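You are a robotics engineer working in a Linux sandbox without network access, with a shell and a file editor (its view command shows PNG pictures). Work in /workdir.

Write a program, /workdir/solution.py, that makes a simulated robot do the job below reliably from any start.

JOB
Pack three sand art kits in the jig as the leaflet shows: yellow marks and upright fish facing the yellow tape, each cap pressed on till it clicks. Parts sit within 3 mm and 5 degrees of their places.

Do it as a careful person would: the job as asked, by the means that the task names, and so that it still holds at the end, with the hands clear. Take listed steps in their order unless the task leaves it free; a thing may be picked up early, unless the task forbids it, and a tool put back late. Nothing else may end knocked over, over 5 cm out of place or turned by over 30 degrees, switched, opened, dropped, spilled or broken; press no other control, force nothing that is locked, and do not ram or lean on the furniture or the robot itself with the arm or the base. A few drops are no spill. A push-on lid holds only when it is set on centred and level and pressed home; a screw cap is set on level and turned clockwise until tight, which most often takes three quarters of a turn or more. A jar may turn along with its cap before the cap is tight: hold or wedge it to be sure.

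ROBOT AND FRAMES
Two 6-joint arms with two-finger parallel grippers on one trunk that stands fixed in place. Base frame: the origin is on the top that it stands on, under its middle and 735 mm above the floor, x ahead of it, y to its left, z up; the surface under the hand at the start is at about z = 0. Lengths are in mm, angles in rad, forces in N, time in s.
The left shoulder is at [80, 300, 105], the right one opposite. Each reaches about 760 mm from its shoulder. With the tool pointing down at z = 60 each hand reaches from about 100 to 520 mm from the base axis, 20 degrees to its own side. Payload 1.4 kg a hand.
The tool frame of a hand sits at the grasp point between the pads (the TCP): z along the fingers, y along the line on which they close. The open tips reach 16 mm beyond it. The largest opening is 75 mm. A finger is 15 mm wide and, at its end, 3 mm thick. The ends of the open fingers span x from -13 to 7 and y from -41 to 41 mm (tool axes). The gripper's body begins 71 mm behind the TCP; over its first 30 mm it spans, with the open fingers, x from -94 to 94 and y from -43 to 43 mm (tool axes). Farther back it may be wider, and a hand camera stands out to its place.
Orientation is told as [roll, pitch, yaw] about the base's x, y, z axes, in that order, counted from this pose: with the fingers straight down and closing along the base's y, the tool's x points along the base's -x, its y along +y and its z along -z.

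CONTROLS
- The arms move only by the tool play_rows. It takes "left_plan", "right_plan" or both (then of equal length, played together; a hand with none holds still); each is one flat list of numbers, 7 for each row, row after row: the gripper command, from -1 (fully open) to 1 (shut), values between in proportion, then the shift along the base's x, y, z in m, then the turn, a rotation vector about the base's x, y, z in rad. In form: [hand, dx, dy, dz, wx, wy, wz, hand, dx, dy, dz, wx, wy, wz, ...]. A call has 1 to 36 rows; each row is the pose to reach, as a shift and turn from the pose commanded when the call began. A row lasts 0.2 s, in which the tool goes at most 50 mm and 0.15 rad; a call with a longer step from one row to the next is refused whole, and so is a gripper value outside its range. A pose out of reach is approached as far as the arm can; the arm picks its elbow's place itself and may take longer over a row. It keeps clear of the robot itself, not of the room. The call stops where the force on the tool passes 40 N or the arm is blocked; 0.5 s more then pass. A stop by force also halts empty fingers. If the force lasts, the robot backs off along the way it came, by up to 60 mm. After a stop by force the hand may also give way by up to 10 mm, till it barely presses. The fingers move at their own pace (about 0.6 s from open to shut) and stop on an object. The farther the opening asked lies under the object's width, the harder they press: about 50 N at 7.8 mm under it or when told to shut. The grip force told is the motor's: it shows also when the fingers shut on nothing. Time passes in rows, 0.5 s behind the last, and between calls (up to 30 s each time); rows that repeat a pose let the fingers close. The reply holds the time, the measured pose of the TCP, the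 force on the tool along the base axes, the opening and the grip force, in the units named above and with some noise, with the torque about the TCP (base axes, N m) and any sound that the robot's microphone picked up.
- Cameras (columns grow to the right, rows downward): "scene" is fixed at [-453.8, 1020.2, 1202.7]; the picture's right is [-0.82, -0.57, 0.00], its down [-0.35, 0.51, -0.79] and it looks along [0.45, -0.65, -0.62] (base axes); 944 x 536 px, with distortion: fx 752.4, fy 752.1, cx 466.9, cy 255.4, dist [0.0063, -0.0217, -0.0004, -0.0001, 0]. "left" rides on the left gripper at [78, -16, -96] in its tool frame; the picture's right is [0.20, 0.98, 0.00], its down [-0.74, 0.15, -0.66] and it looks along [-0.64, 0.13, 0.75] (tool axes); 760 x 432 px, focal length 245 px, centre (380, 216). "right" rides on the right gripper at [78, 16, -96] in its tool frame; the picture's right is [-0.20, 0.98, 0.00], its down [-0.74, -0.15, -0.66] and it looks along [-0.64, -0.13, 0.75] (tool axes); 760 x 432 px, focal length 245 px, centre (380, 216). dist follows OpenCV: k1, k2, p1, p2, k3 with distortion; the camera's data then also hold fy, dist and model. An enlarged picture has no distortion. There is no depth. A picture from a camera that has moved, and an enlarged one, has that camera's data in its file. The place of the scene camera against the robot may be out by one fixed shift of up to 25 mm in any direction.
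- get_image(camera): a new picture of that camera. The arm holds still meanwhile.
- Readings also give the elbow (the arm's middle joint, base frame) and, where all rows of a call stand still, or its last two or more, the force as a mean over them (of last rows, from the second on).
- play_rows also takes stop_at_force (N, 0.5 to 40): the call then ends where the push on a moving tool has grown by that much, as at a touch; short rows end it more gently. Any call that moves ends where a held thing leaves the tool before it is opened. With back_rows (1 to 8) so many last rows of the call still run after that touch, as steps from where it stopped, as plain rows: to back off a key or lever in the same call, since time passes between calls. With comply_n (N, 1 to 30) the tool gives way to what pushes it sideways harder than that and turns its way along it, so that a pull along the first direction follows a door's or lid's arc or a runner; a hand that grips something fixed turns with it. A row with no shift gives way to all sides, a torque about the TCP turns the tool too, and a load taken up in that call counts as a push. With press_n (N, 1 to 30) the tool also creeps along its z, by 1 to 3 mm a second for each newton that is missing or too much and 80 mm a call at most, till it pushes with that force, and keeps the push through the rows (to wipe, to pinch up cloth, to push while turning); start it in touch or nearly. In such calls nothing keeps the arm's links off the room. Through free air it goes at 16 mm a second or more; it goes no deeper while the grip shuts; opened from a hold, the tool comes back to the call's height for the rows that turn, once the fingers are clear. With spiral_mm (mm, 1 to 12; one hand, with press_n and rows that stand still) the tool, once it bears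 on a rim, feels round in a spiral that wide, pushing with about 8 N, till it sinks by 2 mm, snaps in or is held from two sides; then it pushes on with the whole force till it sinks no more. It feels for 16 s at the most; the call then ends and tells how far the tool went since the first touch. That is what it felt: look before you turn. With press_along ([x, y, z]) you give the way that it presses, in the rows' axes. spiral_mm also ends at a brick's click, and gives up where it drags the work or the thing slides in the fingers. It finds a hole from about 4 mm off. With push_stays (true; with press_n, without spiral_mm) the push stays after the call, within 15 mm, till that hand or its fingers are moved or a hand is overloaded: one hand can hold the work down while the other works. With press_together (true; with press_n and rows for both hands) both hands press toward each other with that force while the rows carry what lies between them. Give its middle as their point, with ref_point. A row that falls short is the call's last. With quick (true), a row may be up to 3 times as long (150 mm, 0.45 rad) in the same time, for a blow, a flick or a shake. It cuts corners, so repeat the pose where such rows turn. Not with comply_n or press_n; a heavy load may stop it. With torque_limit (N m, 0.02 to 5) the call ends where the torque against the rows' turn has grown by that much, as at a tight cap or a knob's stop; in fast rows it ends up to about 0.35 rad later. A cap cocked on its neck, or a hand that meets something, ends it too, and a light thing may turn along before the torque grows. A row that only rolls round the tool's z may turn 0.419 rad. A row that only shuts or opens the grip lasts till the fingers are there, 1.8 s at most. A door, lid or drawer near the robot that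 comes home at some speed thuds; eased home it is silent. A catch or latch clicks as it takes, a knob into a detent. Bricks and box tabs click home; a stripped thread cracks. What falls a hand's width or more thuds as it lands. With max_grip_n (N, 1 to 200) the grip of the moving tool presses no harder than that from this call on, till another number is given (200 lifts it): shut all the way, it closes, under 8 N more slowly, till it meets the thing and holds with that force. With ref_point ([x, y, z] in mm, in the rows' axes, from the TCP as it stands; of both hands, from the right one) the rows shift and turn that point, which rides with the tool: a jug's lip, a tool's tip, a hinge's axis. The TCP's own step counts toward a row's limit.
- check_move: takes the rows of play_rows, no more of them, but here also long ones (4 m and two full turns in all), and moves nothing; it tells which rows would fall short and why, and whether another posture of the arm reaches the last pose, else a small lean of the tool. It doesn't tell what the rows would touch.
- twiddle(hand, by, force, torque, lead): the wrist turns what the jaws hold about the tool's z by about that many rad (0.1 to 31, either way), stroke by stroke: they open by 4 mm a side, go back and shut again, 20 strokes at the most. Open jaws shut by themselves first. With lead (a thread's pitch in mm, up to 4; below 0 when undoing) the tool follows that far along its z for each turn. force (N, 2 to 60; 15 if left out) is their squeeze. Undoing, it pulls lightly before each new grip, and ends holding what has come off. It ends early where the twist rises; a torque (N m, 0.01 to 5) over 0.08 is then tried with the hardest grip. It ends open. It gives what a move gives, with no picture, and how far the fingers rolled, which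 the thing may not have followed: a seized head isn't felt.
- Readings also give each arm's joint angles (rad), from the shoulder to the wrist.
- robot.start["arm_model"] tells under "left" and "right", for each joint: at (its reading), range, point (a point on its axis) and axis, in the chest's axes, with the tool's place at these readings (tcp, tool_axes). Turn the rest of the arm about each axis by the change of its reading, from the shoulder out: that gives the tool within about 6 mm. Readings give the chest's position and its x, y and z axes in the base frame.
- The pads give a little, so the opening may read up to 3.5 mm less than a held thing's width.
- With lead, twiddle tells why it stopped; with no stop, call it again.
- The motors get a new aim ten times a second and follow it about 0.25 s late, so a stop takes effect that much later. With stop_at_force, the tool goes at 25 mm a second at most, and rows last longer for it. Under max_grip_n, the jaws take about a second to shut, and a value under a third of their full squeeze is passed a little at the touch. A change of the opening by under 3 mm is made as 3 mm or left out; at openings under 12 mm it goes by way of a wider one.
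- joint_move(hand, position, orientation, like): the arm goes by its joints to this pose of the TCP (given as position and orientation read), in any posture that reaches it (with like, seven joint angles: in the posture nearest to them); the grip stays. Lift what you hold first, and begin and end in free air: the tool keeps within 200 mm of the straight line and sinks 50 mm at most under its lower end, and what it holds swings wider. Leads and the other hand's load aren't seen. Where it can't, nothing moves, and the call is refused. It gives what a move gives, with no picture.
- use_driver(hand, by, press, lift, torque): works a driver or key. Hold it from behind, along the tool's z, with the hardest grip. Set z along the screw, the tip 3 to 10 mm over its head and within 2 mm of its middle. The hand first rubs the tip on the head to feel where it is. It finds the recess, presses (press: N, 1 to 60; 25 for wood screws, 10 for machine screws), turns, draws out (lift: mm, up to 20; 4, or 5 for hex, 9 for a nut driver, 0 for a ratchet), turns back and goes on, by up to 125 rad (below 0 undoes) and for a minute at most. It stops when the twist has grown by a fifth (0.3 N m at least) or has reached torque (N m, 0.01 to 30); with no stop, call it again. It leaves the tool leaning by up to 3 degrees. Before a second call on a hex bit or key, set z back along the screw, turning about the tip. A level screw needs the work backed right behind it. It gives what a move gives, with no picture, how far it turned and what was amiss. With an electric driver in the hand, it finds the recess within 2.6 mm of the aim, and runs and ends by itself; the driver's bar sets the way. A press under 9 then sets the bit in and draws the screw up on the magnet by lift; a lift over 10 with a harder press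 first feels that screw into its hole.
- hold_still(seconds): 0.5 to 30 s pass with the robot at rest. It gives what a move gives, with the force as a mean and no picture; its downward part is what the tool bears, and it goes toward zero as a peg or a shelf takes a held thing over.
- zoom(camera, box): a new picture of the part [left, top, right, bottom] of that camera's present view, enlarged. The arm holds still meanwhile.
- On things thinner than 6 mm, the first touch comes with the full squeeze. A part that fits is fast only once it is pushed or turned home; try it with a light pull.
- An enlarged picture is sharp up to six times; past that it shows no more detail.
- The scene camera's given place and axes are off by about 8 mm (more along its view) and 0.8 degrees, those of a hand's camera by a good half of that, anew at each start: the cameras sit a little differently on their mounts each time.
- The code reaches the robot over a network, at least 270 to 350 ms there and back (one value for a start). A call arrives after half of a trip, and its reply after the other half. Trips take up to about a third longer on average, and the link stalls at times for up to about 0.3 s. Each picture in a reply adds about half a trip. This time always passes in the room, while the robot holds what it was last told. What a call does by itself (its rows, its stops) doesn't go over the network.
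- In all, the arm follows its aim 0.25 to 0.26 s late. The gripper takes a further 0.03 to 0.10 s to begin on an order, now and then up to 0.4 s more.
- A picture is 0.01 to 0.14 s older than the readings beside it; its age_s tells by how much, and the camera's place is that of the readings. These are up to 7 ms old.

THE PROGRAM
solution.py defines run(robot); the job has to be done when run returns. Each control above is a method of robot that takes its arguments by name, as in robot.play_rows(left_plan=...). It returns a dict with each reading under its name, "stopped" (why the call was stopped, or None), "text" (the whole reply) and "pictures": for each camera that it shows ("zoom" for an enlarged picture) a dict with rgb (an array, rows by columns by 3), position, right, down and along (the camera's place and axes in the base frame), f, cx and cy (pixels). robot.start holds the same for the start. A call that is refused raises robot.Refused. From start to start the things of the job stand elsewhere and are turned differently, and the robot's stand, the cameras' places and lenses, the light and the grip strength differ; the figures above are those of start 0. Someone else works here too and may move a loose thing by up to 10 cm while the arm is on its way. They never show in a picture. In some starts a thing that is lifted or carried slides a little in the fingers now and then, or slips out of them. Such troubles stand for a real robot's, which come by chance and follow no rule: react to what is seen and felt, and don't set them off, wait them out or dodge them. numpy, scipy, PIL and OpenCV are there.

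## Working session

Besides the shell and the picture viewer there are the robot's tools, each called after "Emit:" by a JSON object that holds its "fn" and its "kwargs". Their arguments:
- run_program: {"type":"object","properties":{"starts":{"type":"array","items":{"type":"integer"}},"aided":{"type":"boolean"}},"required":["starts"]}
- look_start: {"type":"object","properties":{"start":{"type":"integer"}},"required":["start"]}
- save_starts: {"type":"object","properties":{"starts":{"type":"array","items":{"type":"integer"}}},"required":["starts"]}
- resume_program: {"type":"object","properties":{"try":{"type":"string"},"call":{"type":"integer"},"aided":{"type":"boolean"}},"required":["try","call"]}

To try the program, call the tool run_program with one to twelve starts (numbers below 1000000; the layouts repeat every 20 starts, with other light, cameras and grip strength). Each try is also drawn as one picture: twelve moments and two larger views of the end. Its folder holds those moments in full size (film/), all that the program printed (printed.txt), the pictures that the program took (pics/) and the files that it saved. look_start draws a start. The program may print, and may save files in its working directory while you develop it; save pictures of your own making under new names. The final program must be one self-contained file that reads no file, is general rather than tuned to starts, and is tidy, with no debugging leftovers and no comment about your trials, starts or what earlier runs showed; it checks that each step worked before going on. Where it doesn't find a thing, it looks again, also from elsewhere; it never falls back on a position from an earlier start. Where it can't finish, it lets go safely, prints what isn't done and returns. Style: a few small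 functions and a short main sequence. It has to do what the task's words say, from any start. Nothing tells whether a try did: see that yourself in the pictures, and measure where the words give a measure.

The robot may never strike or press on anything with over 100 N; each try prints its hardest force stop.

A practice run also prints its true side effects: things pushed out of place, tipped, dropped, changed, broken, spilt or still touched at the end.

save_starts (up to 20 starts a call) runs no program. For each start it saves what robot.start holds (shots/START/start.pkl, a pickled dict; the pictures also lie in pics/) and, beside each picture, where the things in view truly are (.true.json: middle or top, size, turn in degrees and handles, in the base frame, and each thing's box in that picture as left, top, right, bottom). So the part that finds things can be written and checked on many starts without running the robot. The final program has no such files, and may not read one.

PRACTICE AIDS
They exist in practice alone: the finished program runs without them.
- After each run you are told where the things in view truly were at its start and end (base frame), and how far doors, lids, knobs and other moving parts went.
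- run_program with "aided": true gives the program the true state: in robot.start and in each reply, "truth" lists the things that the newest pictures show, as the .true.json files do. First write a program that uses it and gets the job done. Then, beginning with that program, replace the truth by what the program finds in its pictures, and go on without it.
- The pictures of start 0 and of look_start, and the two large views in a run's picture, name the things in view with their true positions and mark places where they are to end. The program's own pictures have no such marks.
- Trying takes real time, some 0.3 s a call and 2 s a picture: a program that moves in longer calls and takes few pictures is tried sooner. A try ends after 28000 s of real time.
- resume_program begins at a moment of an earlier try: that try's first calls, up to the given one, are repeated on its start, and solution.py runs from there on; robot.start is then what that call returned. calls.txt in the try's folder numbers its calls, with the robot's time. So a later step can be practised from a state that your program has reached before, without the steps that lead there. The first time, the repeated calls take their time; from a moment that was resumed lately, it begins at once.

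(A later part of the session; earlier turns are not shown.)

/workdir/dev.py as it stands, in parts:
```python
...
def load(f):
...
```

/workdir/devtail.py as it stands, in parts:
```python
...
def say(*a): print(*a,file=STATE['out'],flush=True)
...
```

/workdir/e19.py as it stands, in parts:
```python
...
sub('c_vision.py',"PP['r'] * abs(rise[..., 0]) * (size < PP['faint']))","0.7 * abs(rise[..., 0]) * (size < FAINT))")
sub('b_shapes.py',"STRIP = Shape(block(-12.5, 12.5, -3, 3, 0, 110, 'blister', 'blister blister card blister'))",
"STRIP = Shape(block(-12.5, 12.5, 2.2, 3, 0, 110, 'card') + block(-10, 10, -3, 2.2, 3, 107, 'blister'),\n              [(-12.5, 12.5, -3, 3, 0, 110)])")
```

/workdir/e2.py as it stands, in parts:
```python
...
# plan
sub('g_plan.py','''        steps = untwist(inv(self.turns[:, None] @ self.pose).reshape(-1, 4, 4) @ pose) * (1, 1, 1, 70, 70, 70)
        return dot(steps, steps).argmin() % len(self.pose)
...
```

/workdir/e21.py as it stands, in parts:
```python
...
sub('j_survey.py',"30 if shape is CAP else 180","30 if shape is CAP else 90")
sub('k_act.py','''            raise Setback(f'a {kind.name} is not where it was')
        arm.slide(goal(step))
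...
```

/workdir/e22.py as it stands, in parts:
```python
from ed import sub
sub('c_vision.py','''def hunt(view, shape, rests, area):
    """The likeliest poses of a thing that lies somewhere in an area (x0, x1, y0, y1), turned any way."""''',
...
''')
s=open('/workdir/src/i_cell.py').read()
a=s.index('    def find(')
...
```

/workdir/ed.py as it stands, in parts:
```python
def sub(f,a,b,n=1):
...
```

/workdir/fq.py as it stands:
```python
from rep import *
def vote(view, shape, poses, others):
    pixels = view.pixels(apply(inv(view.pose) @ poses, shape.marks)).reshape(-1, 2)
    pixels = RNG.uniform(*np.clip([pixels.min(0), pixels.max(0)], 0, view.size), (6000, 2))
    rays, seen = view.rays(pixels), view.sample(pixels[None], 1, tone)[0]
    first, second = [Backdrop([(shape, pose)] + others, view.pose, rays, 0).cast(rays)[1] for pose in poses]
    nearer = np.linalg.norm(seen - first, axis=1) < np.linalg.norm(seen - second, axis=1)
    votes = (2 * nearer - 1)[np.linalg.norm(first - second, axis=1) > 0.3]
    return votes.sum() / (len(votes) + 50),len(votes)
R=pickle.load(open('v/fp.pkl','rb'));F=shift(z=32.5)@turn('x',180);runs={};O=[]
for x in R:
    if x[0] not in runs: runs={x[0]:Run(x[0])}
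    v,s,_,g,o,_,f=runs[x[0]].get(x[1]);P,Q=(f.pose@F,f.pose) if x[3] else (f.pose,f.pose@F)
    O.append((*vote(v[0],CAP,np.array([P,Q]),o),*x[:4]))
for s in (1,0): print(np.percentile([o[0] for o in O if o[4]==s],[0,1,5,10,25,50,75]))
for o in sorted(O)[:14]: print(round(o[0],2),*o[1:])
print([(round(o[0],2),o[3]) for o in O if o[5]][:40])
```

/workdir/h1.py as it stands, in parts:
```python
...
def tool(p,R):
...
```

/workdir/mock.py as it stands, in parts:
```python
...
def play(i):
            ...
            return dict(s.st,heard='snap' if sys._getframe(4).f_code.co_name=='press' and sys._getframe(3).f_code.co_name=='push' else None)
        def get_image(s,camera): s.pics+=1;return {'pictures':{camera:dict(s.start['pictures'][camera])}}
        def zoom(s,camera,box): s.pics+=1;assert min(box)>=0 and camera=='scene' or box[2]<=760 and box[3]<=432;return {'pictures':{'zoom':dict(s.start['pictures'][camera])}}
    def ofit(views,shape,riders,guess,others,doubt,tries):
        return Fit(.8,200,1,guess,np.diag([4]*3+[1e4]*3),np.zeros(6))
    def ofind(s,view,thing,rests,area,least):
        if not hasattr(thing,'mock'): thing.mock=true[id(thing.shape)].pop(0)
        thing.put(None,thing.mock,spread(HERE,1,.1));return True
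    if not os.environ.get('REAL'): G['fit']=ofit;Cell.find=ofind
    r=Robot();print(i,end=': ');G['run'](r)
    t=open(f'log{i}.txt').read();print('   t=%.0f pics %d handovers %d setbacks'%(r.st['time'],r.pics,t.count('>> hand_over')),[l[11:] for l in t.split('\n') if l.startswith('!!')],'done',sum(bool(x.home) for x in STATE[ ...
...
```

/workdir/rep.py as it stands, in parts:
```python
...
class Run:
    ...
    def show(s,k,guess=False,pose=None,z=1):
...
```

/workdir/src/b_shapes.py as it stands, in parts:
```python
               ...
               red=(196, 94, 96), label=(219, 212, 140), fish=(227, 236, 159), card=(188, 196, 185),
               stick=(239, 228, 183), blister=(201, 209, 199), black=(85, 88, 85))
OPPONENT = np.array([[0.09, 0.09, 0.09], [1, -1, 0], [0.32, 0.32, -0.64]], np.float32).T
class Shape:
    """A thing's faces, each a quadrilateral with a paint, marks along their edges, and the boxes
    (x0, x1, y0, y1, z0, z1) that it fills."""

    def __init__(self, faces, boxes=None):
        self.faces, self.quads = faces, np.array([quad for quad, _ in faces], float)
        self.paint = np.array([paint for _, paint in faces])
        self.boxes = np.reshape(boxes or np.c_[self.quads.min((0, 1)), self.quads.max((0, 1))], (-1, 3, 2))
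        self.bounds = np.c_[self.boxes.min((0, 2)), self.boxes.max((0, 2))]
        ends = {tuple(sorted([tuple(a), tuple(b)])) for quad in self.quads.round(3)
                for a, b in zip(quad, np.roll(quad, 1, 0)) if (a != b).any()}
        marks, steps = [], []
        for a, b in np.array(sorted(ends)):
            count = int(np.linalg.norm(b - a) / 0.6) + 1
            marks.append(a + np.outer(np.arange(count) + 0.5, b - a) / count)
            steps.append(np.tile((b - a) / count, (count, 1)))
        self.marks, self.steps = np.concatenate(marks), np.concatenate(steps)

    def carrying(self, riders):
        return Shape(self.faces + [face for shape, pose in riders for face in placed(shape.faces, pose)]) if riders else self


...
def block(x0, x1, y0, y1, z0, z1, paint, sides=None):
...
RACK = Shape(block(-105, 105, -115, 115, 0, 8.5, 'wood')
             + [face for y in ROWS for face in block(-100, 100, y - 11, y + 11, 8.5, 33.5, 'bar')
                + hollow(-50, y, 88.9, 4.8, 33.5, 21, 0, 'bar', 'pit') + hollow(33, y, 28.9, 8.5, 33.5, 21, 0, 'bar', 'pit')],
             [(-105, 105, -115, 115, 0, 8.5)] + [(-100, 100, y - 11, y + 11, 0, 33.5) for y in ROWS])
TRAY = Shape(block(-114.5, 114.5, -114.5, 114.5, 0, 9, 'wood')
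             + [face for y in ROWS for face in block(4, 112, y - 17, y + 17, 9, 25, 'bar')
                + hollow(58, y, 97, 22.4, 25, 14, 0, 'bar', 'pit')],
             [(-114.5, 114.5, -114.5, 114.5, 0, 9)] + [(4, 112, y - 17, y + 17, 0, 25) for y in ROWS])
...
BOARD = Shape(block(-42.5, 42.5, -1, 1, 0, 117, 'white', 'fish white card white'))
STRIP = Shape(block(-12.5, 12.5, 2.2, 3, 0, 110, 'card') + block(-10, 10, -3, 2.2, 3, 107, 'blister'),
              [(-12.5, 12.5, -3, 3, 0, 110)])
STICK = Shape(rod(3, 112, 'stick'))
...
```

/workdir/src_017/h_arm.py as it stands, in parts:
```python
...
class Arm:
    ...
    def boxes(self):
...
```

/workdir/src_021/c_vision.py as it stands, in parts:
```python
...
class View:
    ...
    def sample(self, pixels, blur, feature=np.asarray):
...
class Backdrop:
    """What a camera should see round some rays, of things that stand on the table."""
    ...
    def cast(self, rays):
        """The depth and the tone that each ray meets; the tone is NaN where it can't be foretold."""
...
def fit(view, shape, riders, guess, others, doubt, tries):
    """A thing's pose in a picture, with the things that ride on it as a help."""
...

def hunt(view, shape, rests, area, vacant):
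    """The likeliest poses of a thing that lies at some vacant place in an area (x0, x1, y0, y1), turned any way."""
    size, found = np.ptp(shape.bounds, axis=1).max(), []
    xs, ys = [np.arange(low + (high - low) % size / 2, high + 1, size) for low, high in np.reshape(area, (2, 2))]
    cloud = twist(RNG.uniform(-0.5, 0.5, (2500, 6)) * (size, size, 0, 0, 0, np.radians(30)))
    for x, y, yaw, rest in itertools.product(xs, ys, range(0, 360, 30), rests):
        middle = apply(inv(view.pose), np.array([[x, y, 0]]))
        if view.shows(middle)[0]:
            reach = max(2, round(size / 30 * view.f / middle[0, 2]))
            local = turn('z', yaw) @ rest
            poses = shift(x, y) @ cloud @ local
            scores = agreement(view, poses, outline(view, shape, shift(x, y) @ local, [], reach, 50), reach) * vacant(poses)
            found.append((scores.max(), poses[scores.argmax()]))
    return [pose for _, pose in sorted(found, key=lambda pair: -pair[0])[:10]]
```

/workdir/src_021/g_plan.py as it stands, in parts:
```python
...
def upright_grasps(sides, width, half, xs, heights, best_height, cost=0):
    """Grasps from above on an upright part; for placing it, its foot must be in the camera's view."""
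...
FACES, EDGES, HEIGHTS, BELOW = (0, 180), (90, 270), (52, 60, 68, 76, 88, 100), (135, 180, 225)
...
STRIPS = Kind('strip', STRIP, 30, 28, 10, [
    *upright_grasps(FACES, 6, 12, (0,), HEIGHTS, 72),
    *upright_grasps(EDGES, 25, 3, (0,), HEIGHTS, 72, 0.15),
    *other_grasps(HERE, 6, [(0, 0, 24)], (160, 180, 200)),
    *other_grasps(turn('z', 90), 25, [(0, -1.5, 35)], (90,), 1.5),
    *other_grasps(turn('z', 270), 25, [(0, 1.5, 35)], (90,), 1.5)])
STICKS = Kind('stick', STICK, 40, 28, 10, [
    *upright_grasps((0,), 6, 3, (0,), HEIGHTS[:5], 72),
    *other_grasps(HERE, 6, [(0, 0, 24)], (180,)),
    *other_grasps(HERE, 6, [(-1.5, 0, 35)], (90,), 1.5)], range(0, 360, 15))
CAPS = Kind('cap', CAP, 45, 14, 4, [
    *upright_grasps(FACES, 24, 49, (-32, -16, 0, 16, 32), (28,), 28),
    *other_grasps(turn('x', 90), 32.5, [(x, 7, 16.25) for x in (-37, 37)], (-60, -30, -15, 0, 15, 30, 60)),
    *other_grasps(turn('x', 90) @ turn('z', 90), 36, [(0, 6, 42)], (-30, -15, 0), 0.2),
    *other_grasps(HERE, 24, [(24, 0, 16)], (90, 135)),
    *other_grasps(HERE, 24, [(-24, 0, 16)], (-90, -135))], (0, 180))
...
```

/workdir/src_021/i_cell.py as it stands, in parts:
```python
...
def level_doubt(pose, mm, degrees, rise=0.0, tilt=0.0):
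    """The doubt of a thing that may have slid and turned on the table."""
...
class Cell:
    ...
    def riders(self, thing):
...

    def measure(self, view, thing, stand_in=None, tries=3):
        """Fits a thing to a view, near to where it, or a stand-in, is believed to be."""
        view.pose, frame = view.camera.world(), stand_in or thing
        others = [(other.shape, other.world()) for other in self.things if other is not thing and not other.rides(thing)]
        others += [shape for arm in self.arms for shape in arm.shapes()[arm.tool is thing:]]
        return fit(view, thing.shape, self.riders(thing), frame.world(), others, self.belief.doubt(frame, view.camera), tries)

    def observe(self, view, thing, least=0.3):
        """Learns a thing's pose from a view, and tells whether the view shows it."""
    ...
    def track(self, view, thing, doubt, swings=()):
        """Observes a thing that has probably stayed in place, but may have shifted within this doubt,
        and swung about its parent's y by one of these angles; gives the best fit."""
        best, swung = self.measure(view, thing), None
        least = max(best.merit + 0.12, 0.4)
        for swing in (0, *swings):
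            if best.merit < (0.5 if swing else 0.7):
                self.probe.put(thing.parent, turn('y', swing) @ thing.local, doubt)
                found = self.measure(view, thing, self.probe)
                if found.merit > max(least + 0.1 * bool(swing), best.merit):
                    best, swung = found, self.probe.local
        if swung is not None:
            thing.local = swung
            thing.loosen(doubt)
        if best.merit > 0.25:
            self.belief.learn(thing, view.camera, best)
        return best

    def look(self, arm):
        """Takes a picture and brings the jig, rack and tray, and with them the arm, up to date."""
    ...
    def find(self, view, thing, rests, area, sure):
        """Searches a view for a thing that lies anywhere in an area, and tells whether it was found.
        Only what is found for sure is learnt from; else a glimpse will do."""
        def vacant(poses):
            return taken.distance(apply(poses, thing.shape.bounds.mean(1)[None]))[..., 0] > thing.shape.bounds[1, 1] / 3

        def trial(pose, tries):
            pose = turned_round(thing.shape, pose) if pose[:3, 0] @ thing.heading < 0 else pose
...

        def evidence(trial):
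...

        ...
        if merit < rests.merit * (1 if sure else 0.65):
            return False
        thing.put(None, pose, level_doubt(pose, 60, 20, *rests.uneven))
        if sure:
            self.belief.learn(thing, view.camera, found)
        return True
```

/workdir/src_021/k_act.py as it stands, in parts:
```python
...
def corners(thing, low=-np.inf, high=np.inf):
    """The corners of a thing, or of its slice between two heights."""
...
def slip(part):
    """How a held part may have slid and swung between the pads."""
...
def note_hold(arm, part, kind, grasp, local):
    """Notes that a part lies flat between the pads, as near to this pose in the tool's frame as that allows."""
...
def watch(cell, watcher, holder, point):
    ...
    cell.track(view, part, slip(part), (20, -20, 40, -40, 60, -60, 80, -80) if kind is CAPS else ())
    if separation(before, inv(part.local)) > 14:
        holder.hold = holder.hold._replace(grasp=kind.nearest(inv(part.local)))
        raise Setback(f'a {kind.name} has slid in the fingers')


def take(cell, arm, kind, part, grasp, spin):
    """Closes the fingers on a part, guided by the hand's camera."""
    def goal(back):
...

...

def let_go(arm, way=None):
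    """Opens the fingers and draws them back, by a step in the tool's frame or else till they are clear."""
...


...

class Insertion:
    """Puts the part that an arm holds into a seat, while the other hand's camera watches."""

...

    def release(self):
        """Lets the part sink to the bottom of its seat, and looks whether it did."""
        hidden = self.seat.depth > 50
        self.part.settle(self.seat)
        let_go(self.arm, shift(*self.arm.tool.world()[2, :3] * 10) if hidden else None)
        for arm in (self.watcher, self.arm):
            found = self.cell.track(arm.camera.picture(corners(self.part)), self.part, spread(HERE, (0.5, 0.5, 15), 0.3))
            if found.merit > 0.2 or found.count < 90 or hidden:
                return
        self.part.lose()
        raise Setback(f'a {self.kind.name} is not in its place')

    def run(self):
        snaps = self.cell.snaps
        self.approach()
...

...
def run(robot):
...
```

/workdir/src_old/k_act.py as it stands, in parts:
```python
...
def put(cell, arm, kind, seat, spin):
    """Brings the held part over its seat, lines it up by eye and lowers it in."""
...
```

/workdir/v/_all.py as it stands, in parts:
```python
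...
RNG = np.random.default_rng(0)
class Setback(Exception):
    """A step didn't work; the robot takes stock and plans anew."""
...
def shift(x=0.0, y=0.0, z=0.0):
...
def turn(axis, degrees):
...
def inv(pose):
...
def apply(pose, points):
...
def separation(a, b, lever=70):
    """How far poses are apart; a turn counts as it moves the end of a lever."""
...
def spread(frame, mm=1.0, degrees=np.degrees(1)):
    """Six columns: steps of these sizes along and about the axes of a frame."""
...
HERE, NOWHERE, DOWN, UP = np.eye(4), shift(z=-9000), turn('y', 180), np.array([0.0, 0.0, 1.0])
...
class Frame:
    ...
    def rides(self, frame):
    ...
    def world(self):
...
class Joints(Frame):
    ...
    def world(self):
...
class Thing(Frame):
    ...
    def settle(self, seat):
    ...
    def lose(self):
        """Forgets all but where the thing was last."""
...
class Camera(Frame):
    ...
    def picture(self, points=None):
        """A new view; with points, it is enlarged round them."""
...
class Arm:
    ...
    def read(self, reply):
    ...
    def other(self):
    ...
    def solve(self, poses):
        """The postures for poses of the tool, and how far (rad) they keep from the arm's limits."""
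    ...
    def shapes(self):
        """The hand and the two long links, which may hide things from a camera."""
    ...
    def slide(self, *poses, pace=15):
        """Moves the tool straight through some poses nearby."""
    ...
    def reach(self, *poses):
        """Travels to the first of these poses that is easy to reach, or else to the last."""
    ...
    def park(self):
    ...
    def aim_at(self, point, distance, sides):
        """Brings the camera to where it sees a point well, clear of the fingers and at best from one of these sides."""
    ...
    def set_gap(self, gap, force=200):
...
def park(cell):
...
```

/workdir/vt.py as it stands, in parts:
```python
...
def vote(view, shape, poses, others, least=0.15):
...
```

```bash
cd /workdir && cat > e1.py <<'E'
from ed import sub
# shapes
sub('b_shapes.py',"""stick=(239, 228, 183), blister=(201, 209, 199), black=(85, 88, 85))""","""stick=(239, 228, 183), blister=(201, 209, 199), black=(85, 88, 85),
               yellow=(225, 205, 85), green=(95, 170, 115), blue=(90, 110, 200))""")
sub('b_shapes.py','''    (x0, x1, y0, y1, z0, z1) that it fills."""

    def __init__(self, faces, boxes=None):
        self.faces, self.quads = faces, np.array([quad for quad, _ in faces], float)
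''','''    (x0, x1, y0, y1, z0, z1) that it fills.  A `finer` shape has truer colours, but no edges to rely on."""

    def __init__(self, faces, boxes=None, finer=None):
        self.faces, self.quads, self.finer = faces, np.array([quad for quad, _ in faces], float), finer or self
''')
sub('b_shapes.py','''STRIP = Shape(block(-12.5, 12.5, 2.2, 3, 0, 110, 'card') + block(-10, 10, -3, 2.2, 3, 107, 'blister'),
              [(-12.5, 12.5, -3, 3, 0, 110)])''','''BACKING = block(-12.5, 12.5, 2.2, 3, 0, 110, 'card')
SACHETS = [face for z, paint in zip(np.arange(6) * 17.5, 'red yellow green blue red green'.split())
           for face in block(-8.4, 8.4, -2, 2.2, z + 5.25, z + 17.25, paint)]
STRIP = Shape(BACKING + block(-10, 10, -3, 2.2, 3, 107, 'blister'), [(-12.5, 12.5, -3, 3, 0, 110)], Shape(BACKING + SACHETS))''')
# vision
sub('c_vision.py','''def hunt(view''','''def vote(view, shape, poses, others):
    """From 1 to -1, whether the colours in a picture speak for the first or for the second of two poses of a thing."""
    pixels = view.pixels(apply(inv(view.pose) @ np.array(poses), shape.marks)).reshape(-1, 2)
    pixels = RNG.uniform(*np.clip([pixels.min(0), pixels.max(0)], 0, view.size), (8000, 2))
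    rays, seen = view.rays(pixels), view.sample(pixels[None], 1, tone)[0]
    first, second = [Backdrop([(shape.finer, pose)] + others, view.pose, rays, 0).cast(rays)[1] for pose in poses]
    nearer = np.linalg.norm(seen - first, axis=1) < np.linalg.norm(seen - second, axis=1)
    votes = (2 * nearer - 1)[np.linalg.norm(first - second, axis=1) > 0.15]
    return votes.sum() / (len(votes) + 50)


def hues(view, pose, area, z):
    """The hues that a picture shows in a level area (x0, x1, y0, y1) of a frame."""
    points = np.c_[RNG.uniform(*np.reshape(area, (2, 2)).T, (300, 2)), np.full(300, z)]
    return view.sample(view.pixels(apply(inv(view.pose) @ pose, points))[None], 1, tone)[0, :, 1:]


def hunt(view''')
sub('c_vision.py',"poses[scores.argmax()]))","poses[scores.argmax()].copy()))")
# cell
sub('i_cell.py','''    def measure(self, view, thing, stand_in=None, tries=3):
        """Fits a thing to a view, near to where it, or a stand-in, is believed to be."""
        view.pose, frame = view.camera.world(), stand_in or thing
        others = [(other.shape, other.world()) for other in self.things if other is not thing and not other.rides(thing)]
        others += [shape for arm in self.arms for shape in arm.shapes()[arm.tool is thing:]]
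        return fit(view, thing.shape, self.riders(thing), frame.world(), others, self.belief.doubt(frame, view.camera), tries)
''','''    def others(self, thing):
        """All that a picture may show besides a thing and its riders."""
        others = [(other.shape, other.world()) for other in self.things if other is not thing and not other.rides(thing)]
        return others + [shape for arm in self.arms for shape in arm.shapes()[arm.tool is thing:]]

    def measure(self, view, thing, stand_in=None, tries=3):
        """Fits a thing to a view, near to where it, or a stand-in, is believed to be."""
        view.pose, frame = view.camera.world(), stand_in or thing
        doubt = self.belief.doubt(frame, view.camera)
        return fit(view, thing.shape, self.riders(thing), frame.world(), self.others(thing), doubt, tries)

    def flip(self, view, part, pose):
        """The half turn, if any, by which a part truly lies otherwise than in this pose.
        Its outline is much the same either way round, but its colours are not."""
        middle = shift(*part.shape.boxes[0].mean(1))
        flips = [middle @ turn(axis, 180) @ inv(middle) for axis in 'xyz']
        votes = [vote(view, part.shape, (pose @ flip, pose), self.others(part)) for flip in flips]
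        return flips[np.argmax(votes)] if max(votes) > 0.2 else None
''')
sub('i_cell.py','''        least = max(best.merit + 0.12, 0.4)
''','''        least, unmoved = max(best.merit + 0.12, 0.4), best.pose
''')
sub('i_cell.py','''                if found.merit > max(least + 0.1 * bool(swing), best.merit):
''','''                if (found.merit > max(least + 0.1 * bool(swing), best.merit)
                        and vote(view, thing.shape, (found.pose, unmoved), self.others(thing)) > -0.05):
''')
sub('i_cell.py','''            return False
        thing.put(None, pose, level''','''            return False
        if thing.depth and (flip := self.flip(view, thing, found.pose)) is not None:
            _, pose, found = trial(found.pose @ flip, 3)
        thing.put(None, pose, level''')
sub('g_plan.py',"*upright_grasps(EDGES, 25, 3, (0,), HEIGHTS, 72, 0.15)","*upright_grasps(EDGES, 25, 3, (0,), HEIGHTS, 72, 0.3)")
# act
sub('k_act.py','''    if separation(before, inv(part.local)) > 14:
''','''    if kind is CAPS and (flip := cell.flip(view, part, part.world())) is not None:
        part.put(holder.tool, part.local @ flip, slip(part))
    if separation(before, inv(part.local)) > 14:
''')
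s=open('src/k_act.py').read()
a=s.index('def take(');b=s.index('def let_go')
s=s[:a]+'''def close_in(cell, arm, kind, part, grasp, spin):
    """Brings the open fingers round a part, guided by the hand's camera.  In the other hand,
    a thin part may be seen end on and hardly show."""
    def goal(back):
        return part.world() @ spin @ kind.pose[grasp] @ shift(z=-back)

    handed, back = arm.other().hold, kind.standoff[grasp]
    for step in (back, 10):
        view = arm.camera.picture(corners(part))
        if part.parent and not handed:
            seen = cell.observe(view, part, 0.2)
        else:
            doubt = spread(HERE, 4, 2) if handed else level_doubt(part.world(), 6, 6, 2, 2)
            seen = cell.track(view, part, doubt).merit > 0.25
        if not seen and not (handed and kind in (STRIPS, STICKS)):
            raise Setback(f'a {kind.name} is not where it was')
        if step == back and not handed and arm.solve(shift(z=part.depth + 7) @ goal(0))[1] < 0:
            raise Setback(f'a {kind.name} could not be lifted with this grasp')
        arm.slide(goal(step))
    cell.observe(arm.camera.picture(corners(part)), part)
    arm.slide(goal(4))
    arm.slide(goal(0))


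def take(cell, arm, kind, part, grasp, spin):
    """Closes the fingers on a part.  If that fails, they open and draw back."""
    width, pose = kind.width[grasp], part.world() @ spin @ kind.pose[grasp]
    arm.set_gap(kind.gap[grasp])
    arm.reach(*pose @ shift(z=-kind.standoff[grasp] - np.array([25, 12, 0])))
    view, start = cell.look(arm), arm.tool.world()
    if part.parent in cell.things and not cell.observe(view, part.parent) and part.parent.shape in (RACK, TRAY):
        raise Setback(f'the holder of a {kind.name} is not where it was')
    try:
        close_in(cell, arm, kind, part, grasp, spin)
        arm.set_gap(0, kind.force)
        if not max(width - 4.5, 0.5) < arm.gap < width + 3:
            raise Setback(f'the fingers missed a {kind.name}')
    except Setback:
        with contextlib.suppress(Setback):
            arm.set_gap(kind.gap[grasp])
        arm.slide(start)
        raise
    note_hold(arm, part, kind, grasp, inv(arm.tool.world()) @ part.world() @ spin)


'''+s[b:]
a=s.index('    def release(self)');b=s.index('    def run(self)')
s=s[:a]+'''    def release(self):
        """Lets the part sink to the bottom of its seat, and looks whether it did."""
        inside = self.seat.depth > 50
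        self.part.settle(self.seat)
        let_go(self.arm, shift(*self.arm.tool.world()[2, :3] * 10) if inside else None)
        if inside:
            seen = inspect(self.cell, self.part, self.watcher)
        else:
            seen = any(seated(self.cell, arm.camera.picture(corners(self.part)), self.part) for arm in (self.watcher, self.arm))
        if not seen:
            self.part.lose()
            raise Setback(f'a {self.kind.name} is not in its place')

'''+s[b:]
a=s.index('class Insertion')
s=s[:a]+'''def seated(cell, view, part):
    """Finds how far down in its seat a part is, and tells whether the view agrees that it is there."""
    found = cell.track(view, part, spread(HERE, (0.5, 0.5, 15), 0.3))
    return found.merit > 0.2 or found.count < 90


def inspect(cell, part, first):
    """Looks at the top of a case from its front, and tells whether a part is in it: an empty slot is as white
    as the rim.  If one hand doesn't get a clear view, the other tries."""
    case, empty = part.parent, 0
    for arm in (first, first.other()) * 2:
        mouth = (case.world() @ part.seat.local @ shift(z=part.seat.depth))
        arm.other().park()
        arm.aim_at(mouth[:3, 3], 270, [0.7 * (UP - mouth[:3, 1])])
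        cell.look(arm)
        view = arm.camera.picture(corners(case, low=70))
        _, back, up = (inv(mouth) @ view.camera.world())[:3, 3]
        if cell.observe(view, case) and -back > 0.55 * up:
            seated(cell, view, part)
            rim = np.median(hues(view, case.world(), (-2, 18, -8, 1), 108), 0)
            slot = hues(view, case.world() @ part.seat.local, part.shape.bounds[:2], part.seat.depth)
            say('      inspect', arm.name, np.degrees(np.arctan2(-back, up)), np.percentile(np.linalg.norm(slot - rim, axis=1), 90))
            if np.percentile(np.linalg.norm(slot - rim, axis=1), 90) > 0.1:
                return True
            empty += 1
        else:
            say('      inspect NO', arm.name, np.degrees(np.arctan2(-back, up)))
    return not empty


'''+s[a:]
open('src/k_act.py','w').write(s)
E
python e1.py && sed -i "s/    if not os.environ.get('REAL'): G\['fit'\]=ofit;Cell.find=ofind/    if not os.environ.get('REAL'): G['fit']=ofit;Cell.find=ofind;G['vote']=lambda *a:0;G['hues']=lambda v,p,a,z:np.ones((9,2))*(z==108)/" mock.py && ./build.sh && bash mockall.sh; grep -h "inspect" v/mock/log*.txt | awk '{print $2=="NO"}' | sort | uniq -c
```

```text
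1764 solution.py
0: cpu 34 rss 155 t=1294 pics 283 handovers 6 setbacks [] done 15
1: cpu 46 rss 186 t=1394 pics 293 handovers 7 setbacks [] done 15
2: cpu 27 rss 212 t=1046 pics 247 handovers 1 setbacks [] done 15
3: cpu 32 rss 239 t=1166 pics 253 handovers 2 setbacks [] done 15
4: cpu 36 rss 239 t=1129 pics 263 handovers 2 setbacks [] done 15
5: cpu 41 rss 243 ['#154 no free way'] t=1184 pics 275 handovers 5 setbacks ['no free way'] done 15
6: cpu 29 rss 270 ['#417 the hands have no place to meet'] t=1317 pics 280 handovers 7 setbacks ['the hands have no place to meet'] done 15
7: cpu 28 rss 270 t=1128 pics 265 handovers 4 setbacks [] done 15
8: cpu 36 rss 273 t=1123 pics 259 handovers 2 setbacks [] done 15
9: cpu 40 rss 299 ['#806 the hands have no place to meet'] t=1275 pics 292 handovers 7 setbacks ['the hands have no place to meet'] done 15
10: cpu 31 rss 155 t=1054 pics 255 handovers 2 setbacks [] done 15
11: cpu 28 rss 183 t=1170 pics 265 handovers 1 setbacks [] done 15
12: cpu 29 rss 209 t=1191 pics 265 handovers 4 setbacks [] done 15
13: cpu 28 rss 238 t=1217 pics 271 handovers 5 setbacks [] done 15
14: cpu 33 rss 238 t=1232 pics 291 handovers 8 setbacks [] done 15
15: cpu 32 rss 241 t=1392 pics 307 handovers 8 setbacks [] done 15
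16: cpu 29 rss 268 t=1246 pics 277 handovers 3 setbacks [] done 15
17: cpu 37 rss 268 t=1142 pics 265 handovers 1 setbacks [] done 15
18: cpu 32 rss 275 t=1244 pics 283 handovers 4 setbacks [] done 15
19: cpu 32 rss 298 t=1225 pics 265 handovers 4 setbacks [] done 15
    180 0
     69 1
```

```bash
cd /workdir && for i in $(seq 0 19); do echo "$i $(grep 'END JIG' v/mock/log$i.txt | awk '{print $(NF-1)}'): $(grep -h inspect v/mock/log$i.txt | awk '{if($2=="NO") printf "[%s%d] ", substr($3,1,1),$4; else printf "%s%d ", substr($2,1,1),$3}')"; done
```

```text
0 89.0: l35 l38 l29 [l27] [r6] l41 l30 l29 l29 l29 [l20] r29 
1 61.0: r55 r43 [l16] r46 r47 [l12] r40 [l4] r35 [l4] r44 [l0] r48 r47 
2 -171.0: l49 l45 l54 l41 l49 l48 l49 l44 l46 
3 144.0: l47 l46 l32 l41 l53 l59 l45 l49 l45 
4 -32.0: l30 [l14] r41 [l11] r45 [l27] r45 l32 [l7] r42 [l25] r50 l36 l37 
5 -90.0: r50 l40 r41 r37 l45 r44 l39 l51 r33 
6 168.0: l45 l46 l37 l48 l46 l55 l44 l43 l46 
7 -166.0: l47 l49 l50 l43 l42 l46 l46 l48 l49 
8 -59.0: l35 l36 r40 l42 l29 [l14] r38 [l24] r44 [l23] r52 l39 
9 172.0: l34 [r-4] l42 [r1] l49 [r-2] l46 [r0] l39 [r-4] l46 l44 [r0] l32 l48 
10 -90.0: r43 l38 l47 l52 l38 l43 l45 l41 [l28] r57 
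11 9.0: [l-1] r40 [l6] r42 [l-6] r46 [l0] r37 [l-1] r39 [l2] r45 [l6] r39 [l-4] r45 [l2] r49 
12 -173.0: l51 l44 l47 l42 l48 l45 l45 l45 l51 
13 173.0: l41 l44 l45 l41 l45 l43 l51 l49 l44 
14 -150.0: l53 l39 r36 l51 [r23] l47 r36 l54 l44 r30 
15 35.0: [l5] r30 [l-2] r39 [l-1] r40 [l-8] r29 [l-8] r45 [l1] r32 [l-4] r44 [l7] r29 [l0] r48 
16 12.0: [l1] r45 [l7] r46 [l-2] r47 [l1] r41 [l-3] r47 [l2] r47 [l-1] r51 [l-4] r37 [l2] r44 
17 -10.0: [l10] r52 [l11] r42 [l-1] r47 [l8] r47 [l0] r50 [l-1] r47 [l4] r41 [l3] r45 [l14] r44 
18 11.0: [l-3] r41 [l-2] r41 [l-3] r33 [l3] r48 [l-1] r35 [l-4] r45 [l-8] r45 [l2] r33 [l0] r44 
19 172.0: l46 l39 l46 l46 l44 l58 l49 l49 l50 
```

```bash
cd /workdir && export OMP_NUM_THREADS=1 OPENBLAS_NUM_THREADS=1 && python - <<'E'
from ed import sub
sub('k_act.py',"def inspect(cell, part, first):","def inspect(cell, part):")
sub('k_act.py',"""    case, empty = part.parent, 0
    for arm in (first, first.other()) * 2:
        mouth = (case.world() @ part.seat.local @ shift(z=part.seat.depth))
""","""    case, empty = part.parent, 0
    for arm in cell.arms[::1 if case.world()[1, 1] < 0 else -1] * 2:
        mouth = case.world() @ part.seat.local @ shift(z=part.seat.depth)
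""")
sub('k_act.py',"inspect(self.cell, self.part, self.watcher)","inspect(self.cell, self.part)")
E
./build.sh; cat fin.py; python fin.py 021_start47 021_start30 021_start32 | cut -c1-250
```

```text
1764 solution.py
"""last truth of each seat in the jig frame"""
import sys,glob,pickle,numpy as np
S={'case':(0,0,64),'board':(0,5.6,73),'strip':(-22,-2.7,69),'stick':(28,-2.7,70),'cap':(0,0,128)}
for d in sorted(sum([glob.glob(f'/workdir/runs/{a}*') for a in sys.argv[1:]],[])):
    if not glob.glob(d+'/log.pkl'): continue
    T=[l for l in pickle.load(open(d+'/log.pkl','rb')) if l[0]=='truth'];J=None;last={}
    for _,n,ts in T:
        for t in ts:
            if 'jig' in t['name']: J=t
        for t in ts:
            k=[k for k in S if t['name'].endswith(k)]
            if not k or not J: continue
            a=np.radians(J['yaw']);p=np.array(t['centre'])-(*J['centre'][:2],0);p[:2]=np.array([[np.cos(a),np.sin(a)],[-np.sin(a),np.cos(a)]])@p[:2]
            i=int(round(p[0]/110));e=p-S[k[0]]-(110*i,0,0)
            if abs(i)<2 and abs(e[:2]).max()<15 and abs(e[2])<100:
                y=(t['yaw']-J['yaw']+180)%360-180
                if k[0]=='cap': y=(y+90)%180-90
                last[k[0],i]=(abs(e).max(),0 if k[0]=='stick' else y,t['tilt'],n)
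    print(d[14:],len(last),'worst mm %.1f deg %.0f'%(max(v[0] for v in last.values()),max(max(abs(v[1]),v[2]) for v in last.values())),[(k,np.round(v)) for k,v in last.items() if v[0]>2.9 or abs(v[1])>4 or v[2]>4])
021_start30 15 worst mm 3.0 deg 3 [(('strip', 1), array([  3.,   0.,   0., 736.]))]
021_start32 15 worst mm 2.7 deg 0 []
021_start47 15 worst mm 2.6 deg 1 []
```

```bash
cd /workdir && export OMP_NUM_THREADS=1 OPENBLAS_NUM_THREADS=1 && cat > fin2.py <<'E'
"""errors of the last truth of each seat, in the frame of its case"""
import sys,glob,pickle,numpy as np
np.set_printoptions(precision=1,suppress=True,linewidth=200)
S={'case':(0,0,64),'board':(0,5.6,73),'strip':(-22,-2.73,69),'stick':(28.05,-2.71,70),'cap':(0,0,128)}
E={k:[] for k in S}
for d in sorted(sum([glob.glob(f'/workdir/runs/{a}*') for a in sys.argv[1:]],[])):
    if not glob.glob(d+'/log.pkl'): continue
    T=[l for l in pickle.load(open(d+'/log.pkl','rb')) if l[0]=='truth'];J=None;last={}
    for _,n,ts in T:
        for t in ts:
            if 'jig' in t['name']: J=t
        for t in ts:
            k=[k for k in S if t['name'].endswith(k)]
            if not k or not J: continue
            a=np.radians(J['yaw']);p=np.array(t['centre'])-(*J['centre'][:2],0);p[:2]=np.array([[np.cos(a),np.sin(a)],[-np.sin(a),np.cos(a)]])@p[:2]
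            i=int(round(p[0]/110));e=p-S[k[0]]-(110*i,0,0)
            if abs(i)<2 and abs(e[:2]).max()<15 and abs(e[2])<100:
                y=(t['yaw']-J['yaw']+180)%360-180
                if k[0]=='cap': y=(y+90)%180-90
                last[k[0],i]=np.r_[e,0 if k[0]=='stick' else y,t['tilt']]
    for (k,i),e in last.items(): E[k].append(e)
    if T: ex=t
print(ex)
for k,e in E.items():
    e=np.array(e);print(k,len(e));print(np.percentile(np.c_[e,np.linalg.norm(e[:,:3],axis=1)],[0,5,25,50,75,95,100],axis=0).T)
E
python fin2.py 019 020 021
```

```text
{'name': 'red header cap', 'centre': [337.0, 293.0, 21.0], 'size': [99.0, 24.0, 48.0], 'yaw': 73.0, 'tilt': 90, 'foot_top_z': [9.0, 34.0]}
case 74
[[ -1.   -1.   -0.6   0.    0.4   1.    1. ]
 [ -1.8  -1.2  -0.6  -0.1   0.1   0.8   1.3]
 [  0.    0.    0.    0.    0.    0.   48. ]
 [ -1.    0.    0.    0.    0.    0.    1. ]
 [  0.    0.    0.    0.    0.    0.  179. ]
 [  0.    0.    0.4   1.    1.    1.4  48. ]]
board 69
[[-2.7 -2.1 -1.5 -0.3  0.5  1.9  2.2]
 [-3.3 -1.9 -1.2 -0.6  0.2  1.2  2.3]
 [ 0.   0.   0.   0.   0.   0.   0. ]
 [-1.   0.   0.   0.   0.   0.6  1. ]
 [ 0.   0.   0.   0.   0.   0.   1. ]
 [ 0.2  0.5  1.1  1.6  2.   3.   3.5]]
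strip 69
[[-3.  -2.6 -1.   0.   1.1  2.5  3. ]
 [-3.5 -2.7 -1.  -0.1  0.7  1.9  2.2]
 [ 0.   0.   0.   0.   0.   0.  73. ]
 [-5.  -2.   0.   0.   0.   1.   3. ]
 [ 0.   0.   0.   0.   0.   0.  12. ]
 [ 0.2  0.6  1.1  1.9  2.5  3.3 73.1]]
stick 69
[[-2.5 -2.  -1.1 -0.3  0.7  1.4  2.3]
 [-2.6 -2.3 -1.3 -0.3  0.6  1.5  2.5]
 [ 0.   0.   0.   0.   0.   0.   0. ]
 [ 0.   0.   0.   0.   0.   0.   0. ]
 [ 0.   0.   0.   0.   0.   2.   3. ]
 [ 0.3  0.5  1.1  1.4  2.   2.7  3. ]]
cap 69
[[-10.1  -1.   -0.8   0.    0.4   0.9   1. ]
 [ -1.4  -1.2  -0.6  -0.1   0.1   0.8   8.4]
 [  0.    0.    0.    0.    0.    1.   26. ]
 [ -1.    0.    0.    0.    0.    0.6   1. ]
 [  0.    0.    0.    0.    0.    0.  179. ]
 [  0.    0.    0.4   1.    1.3   1.6  29.1]]
```

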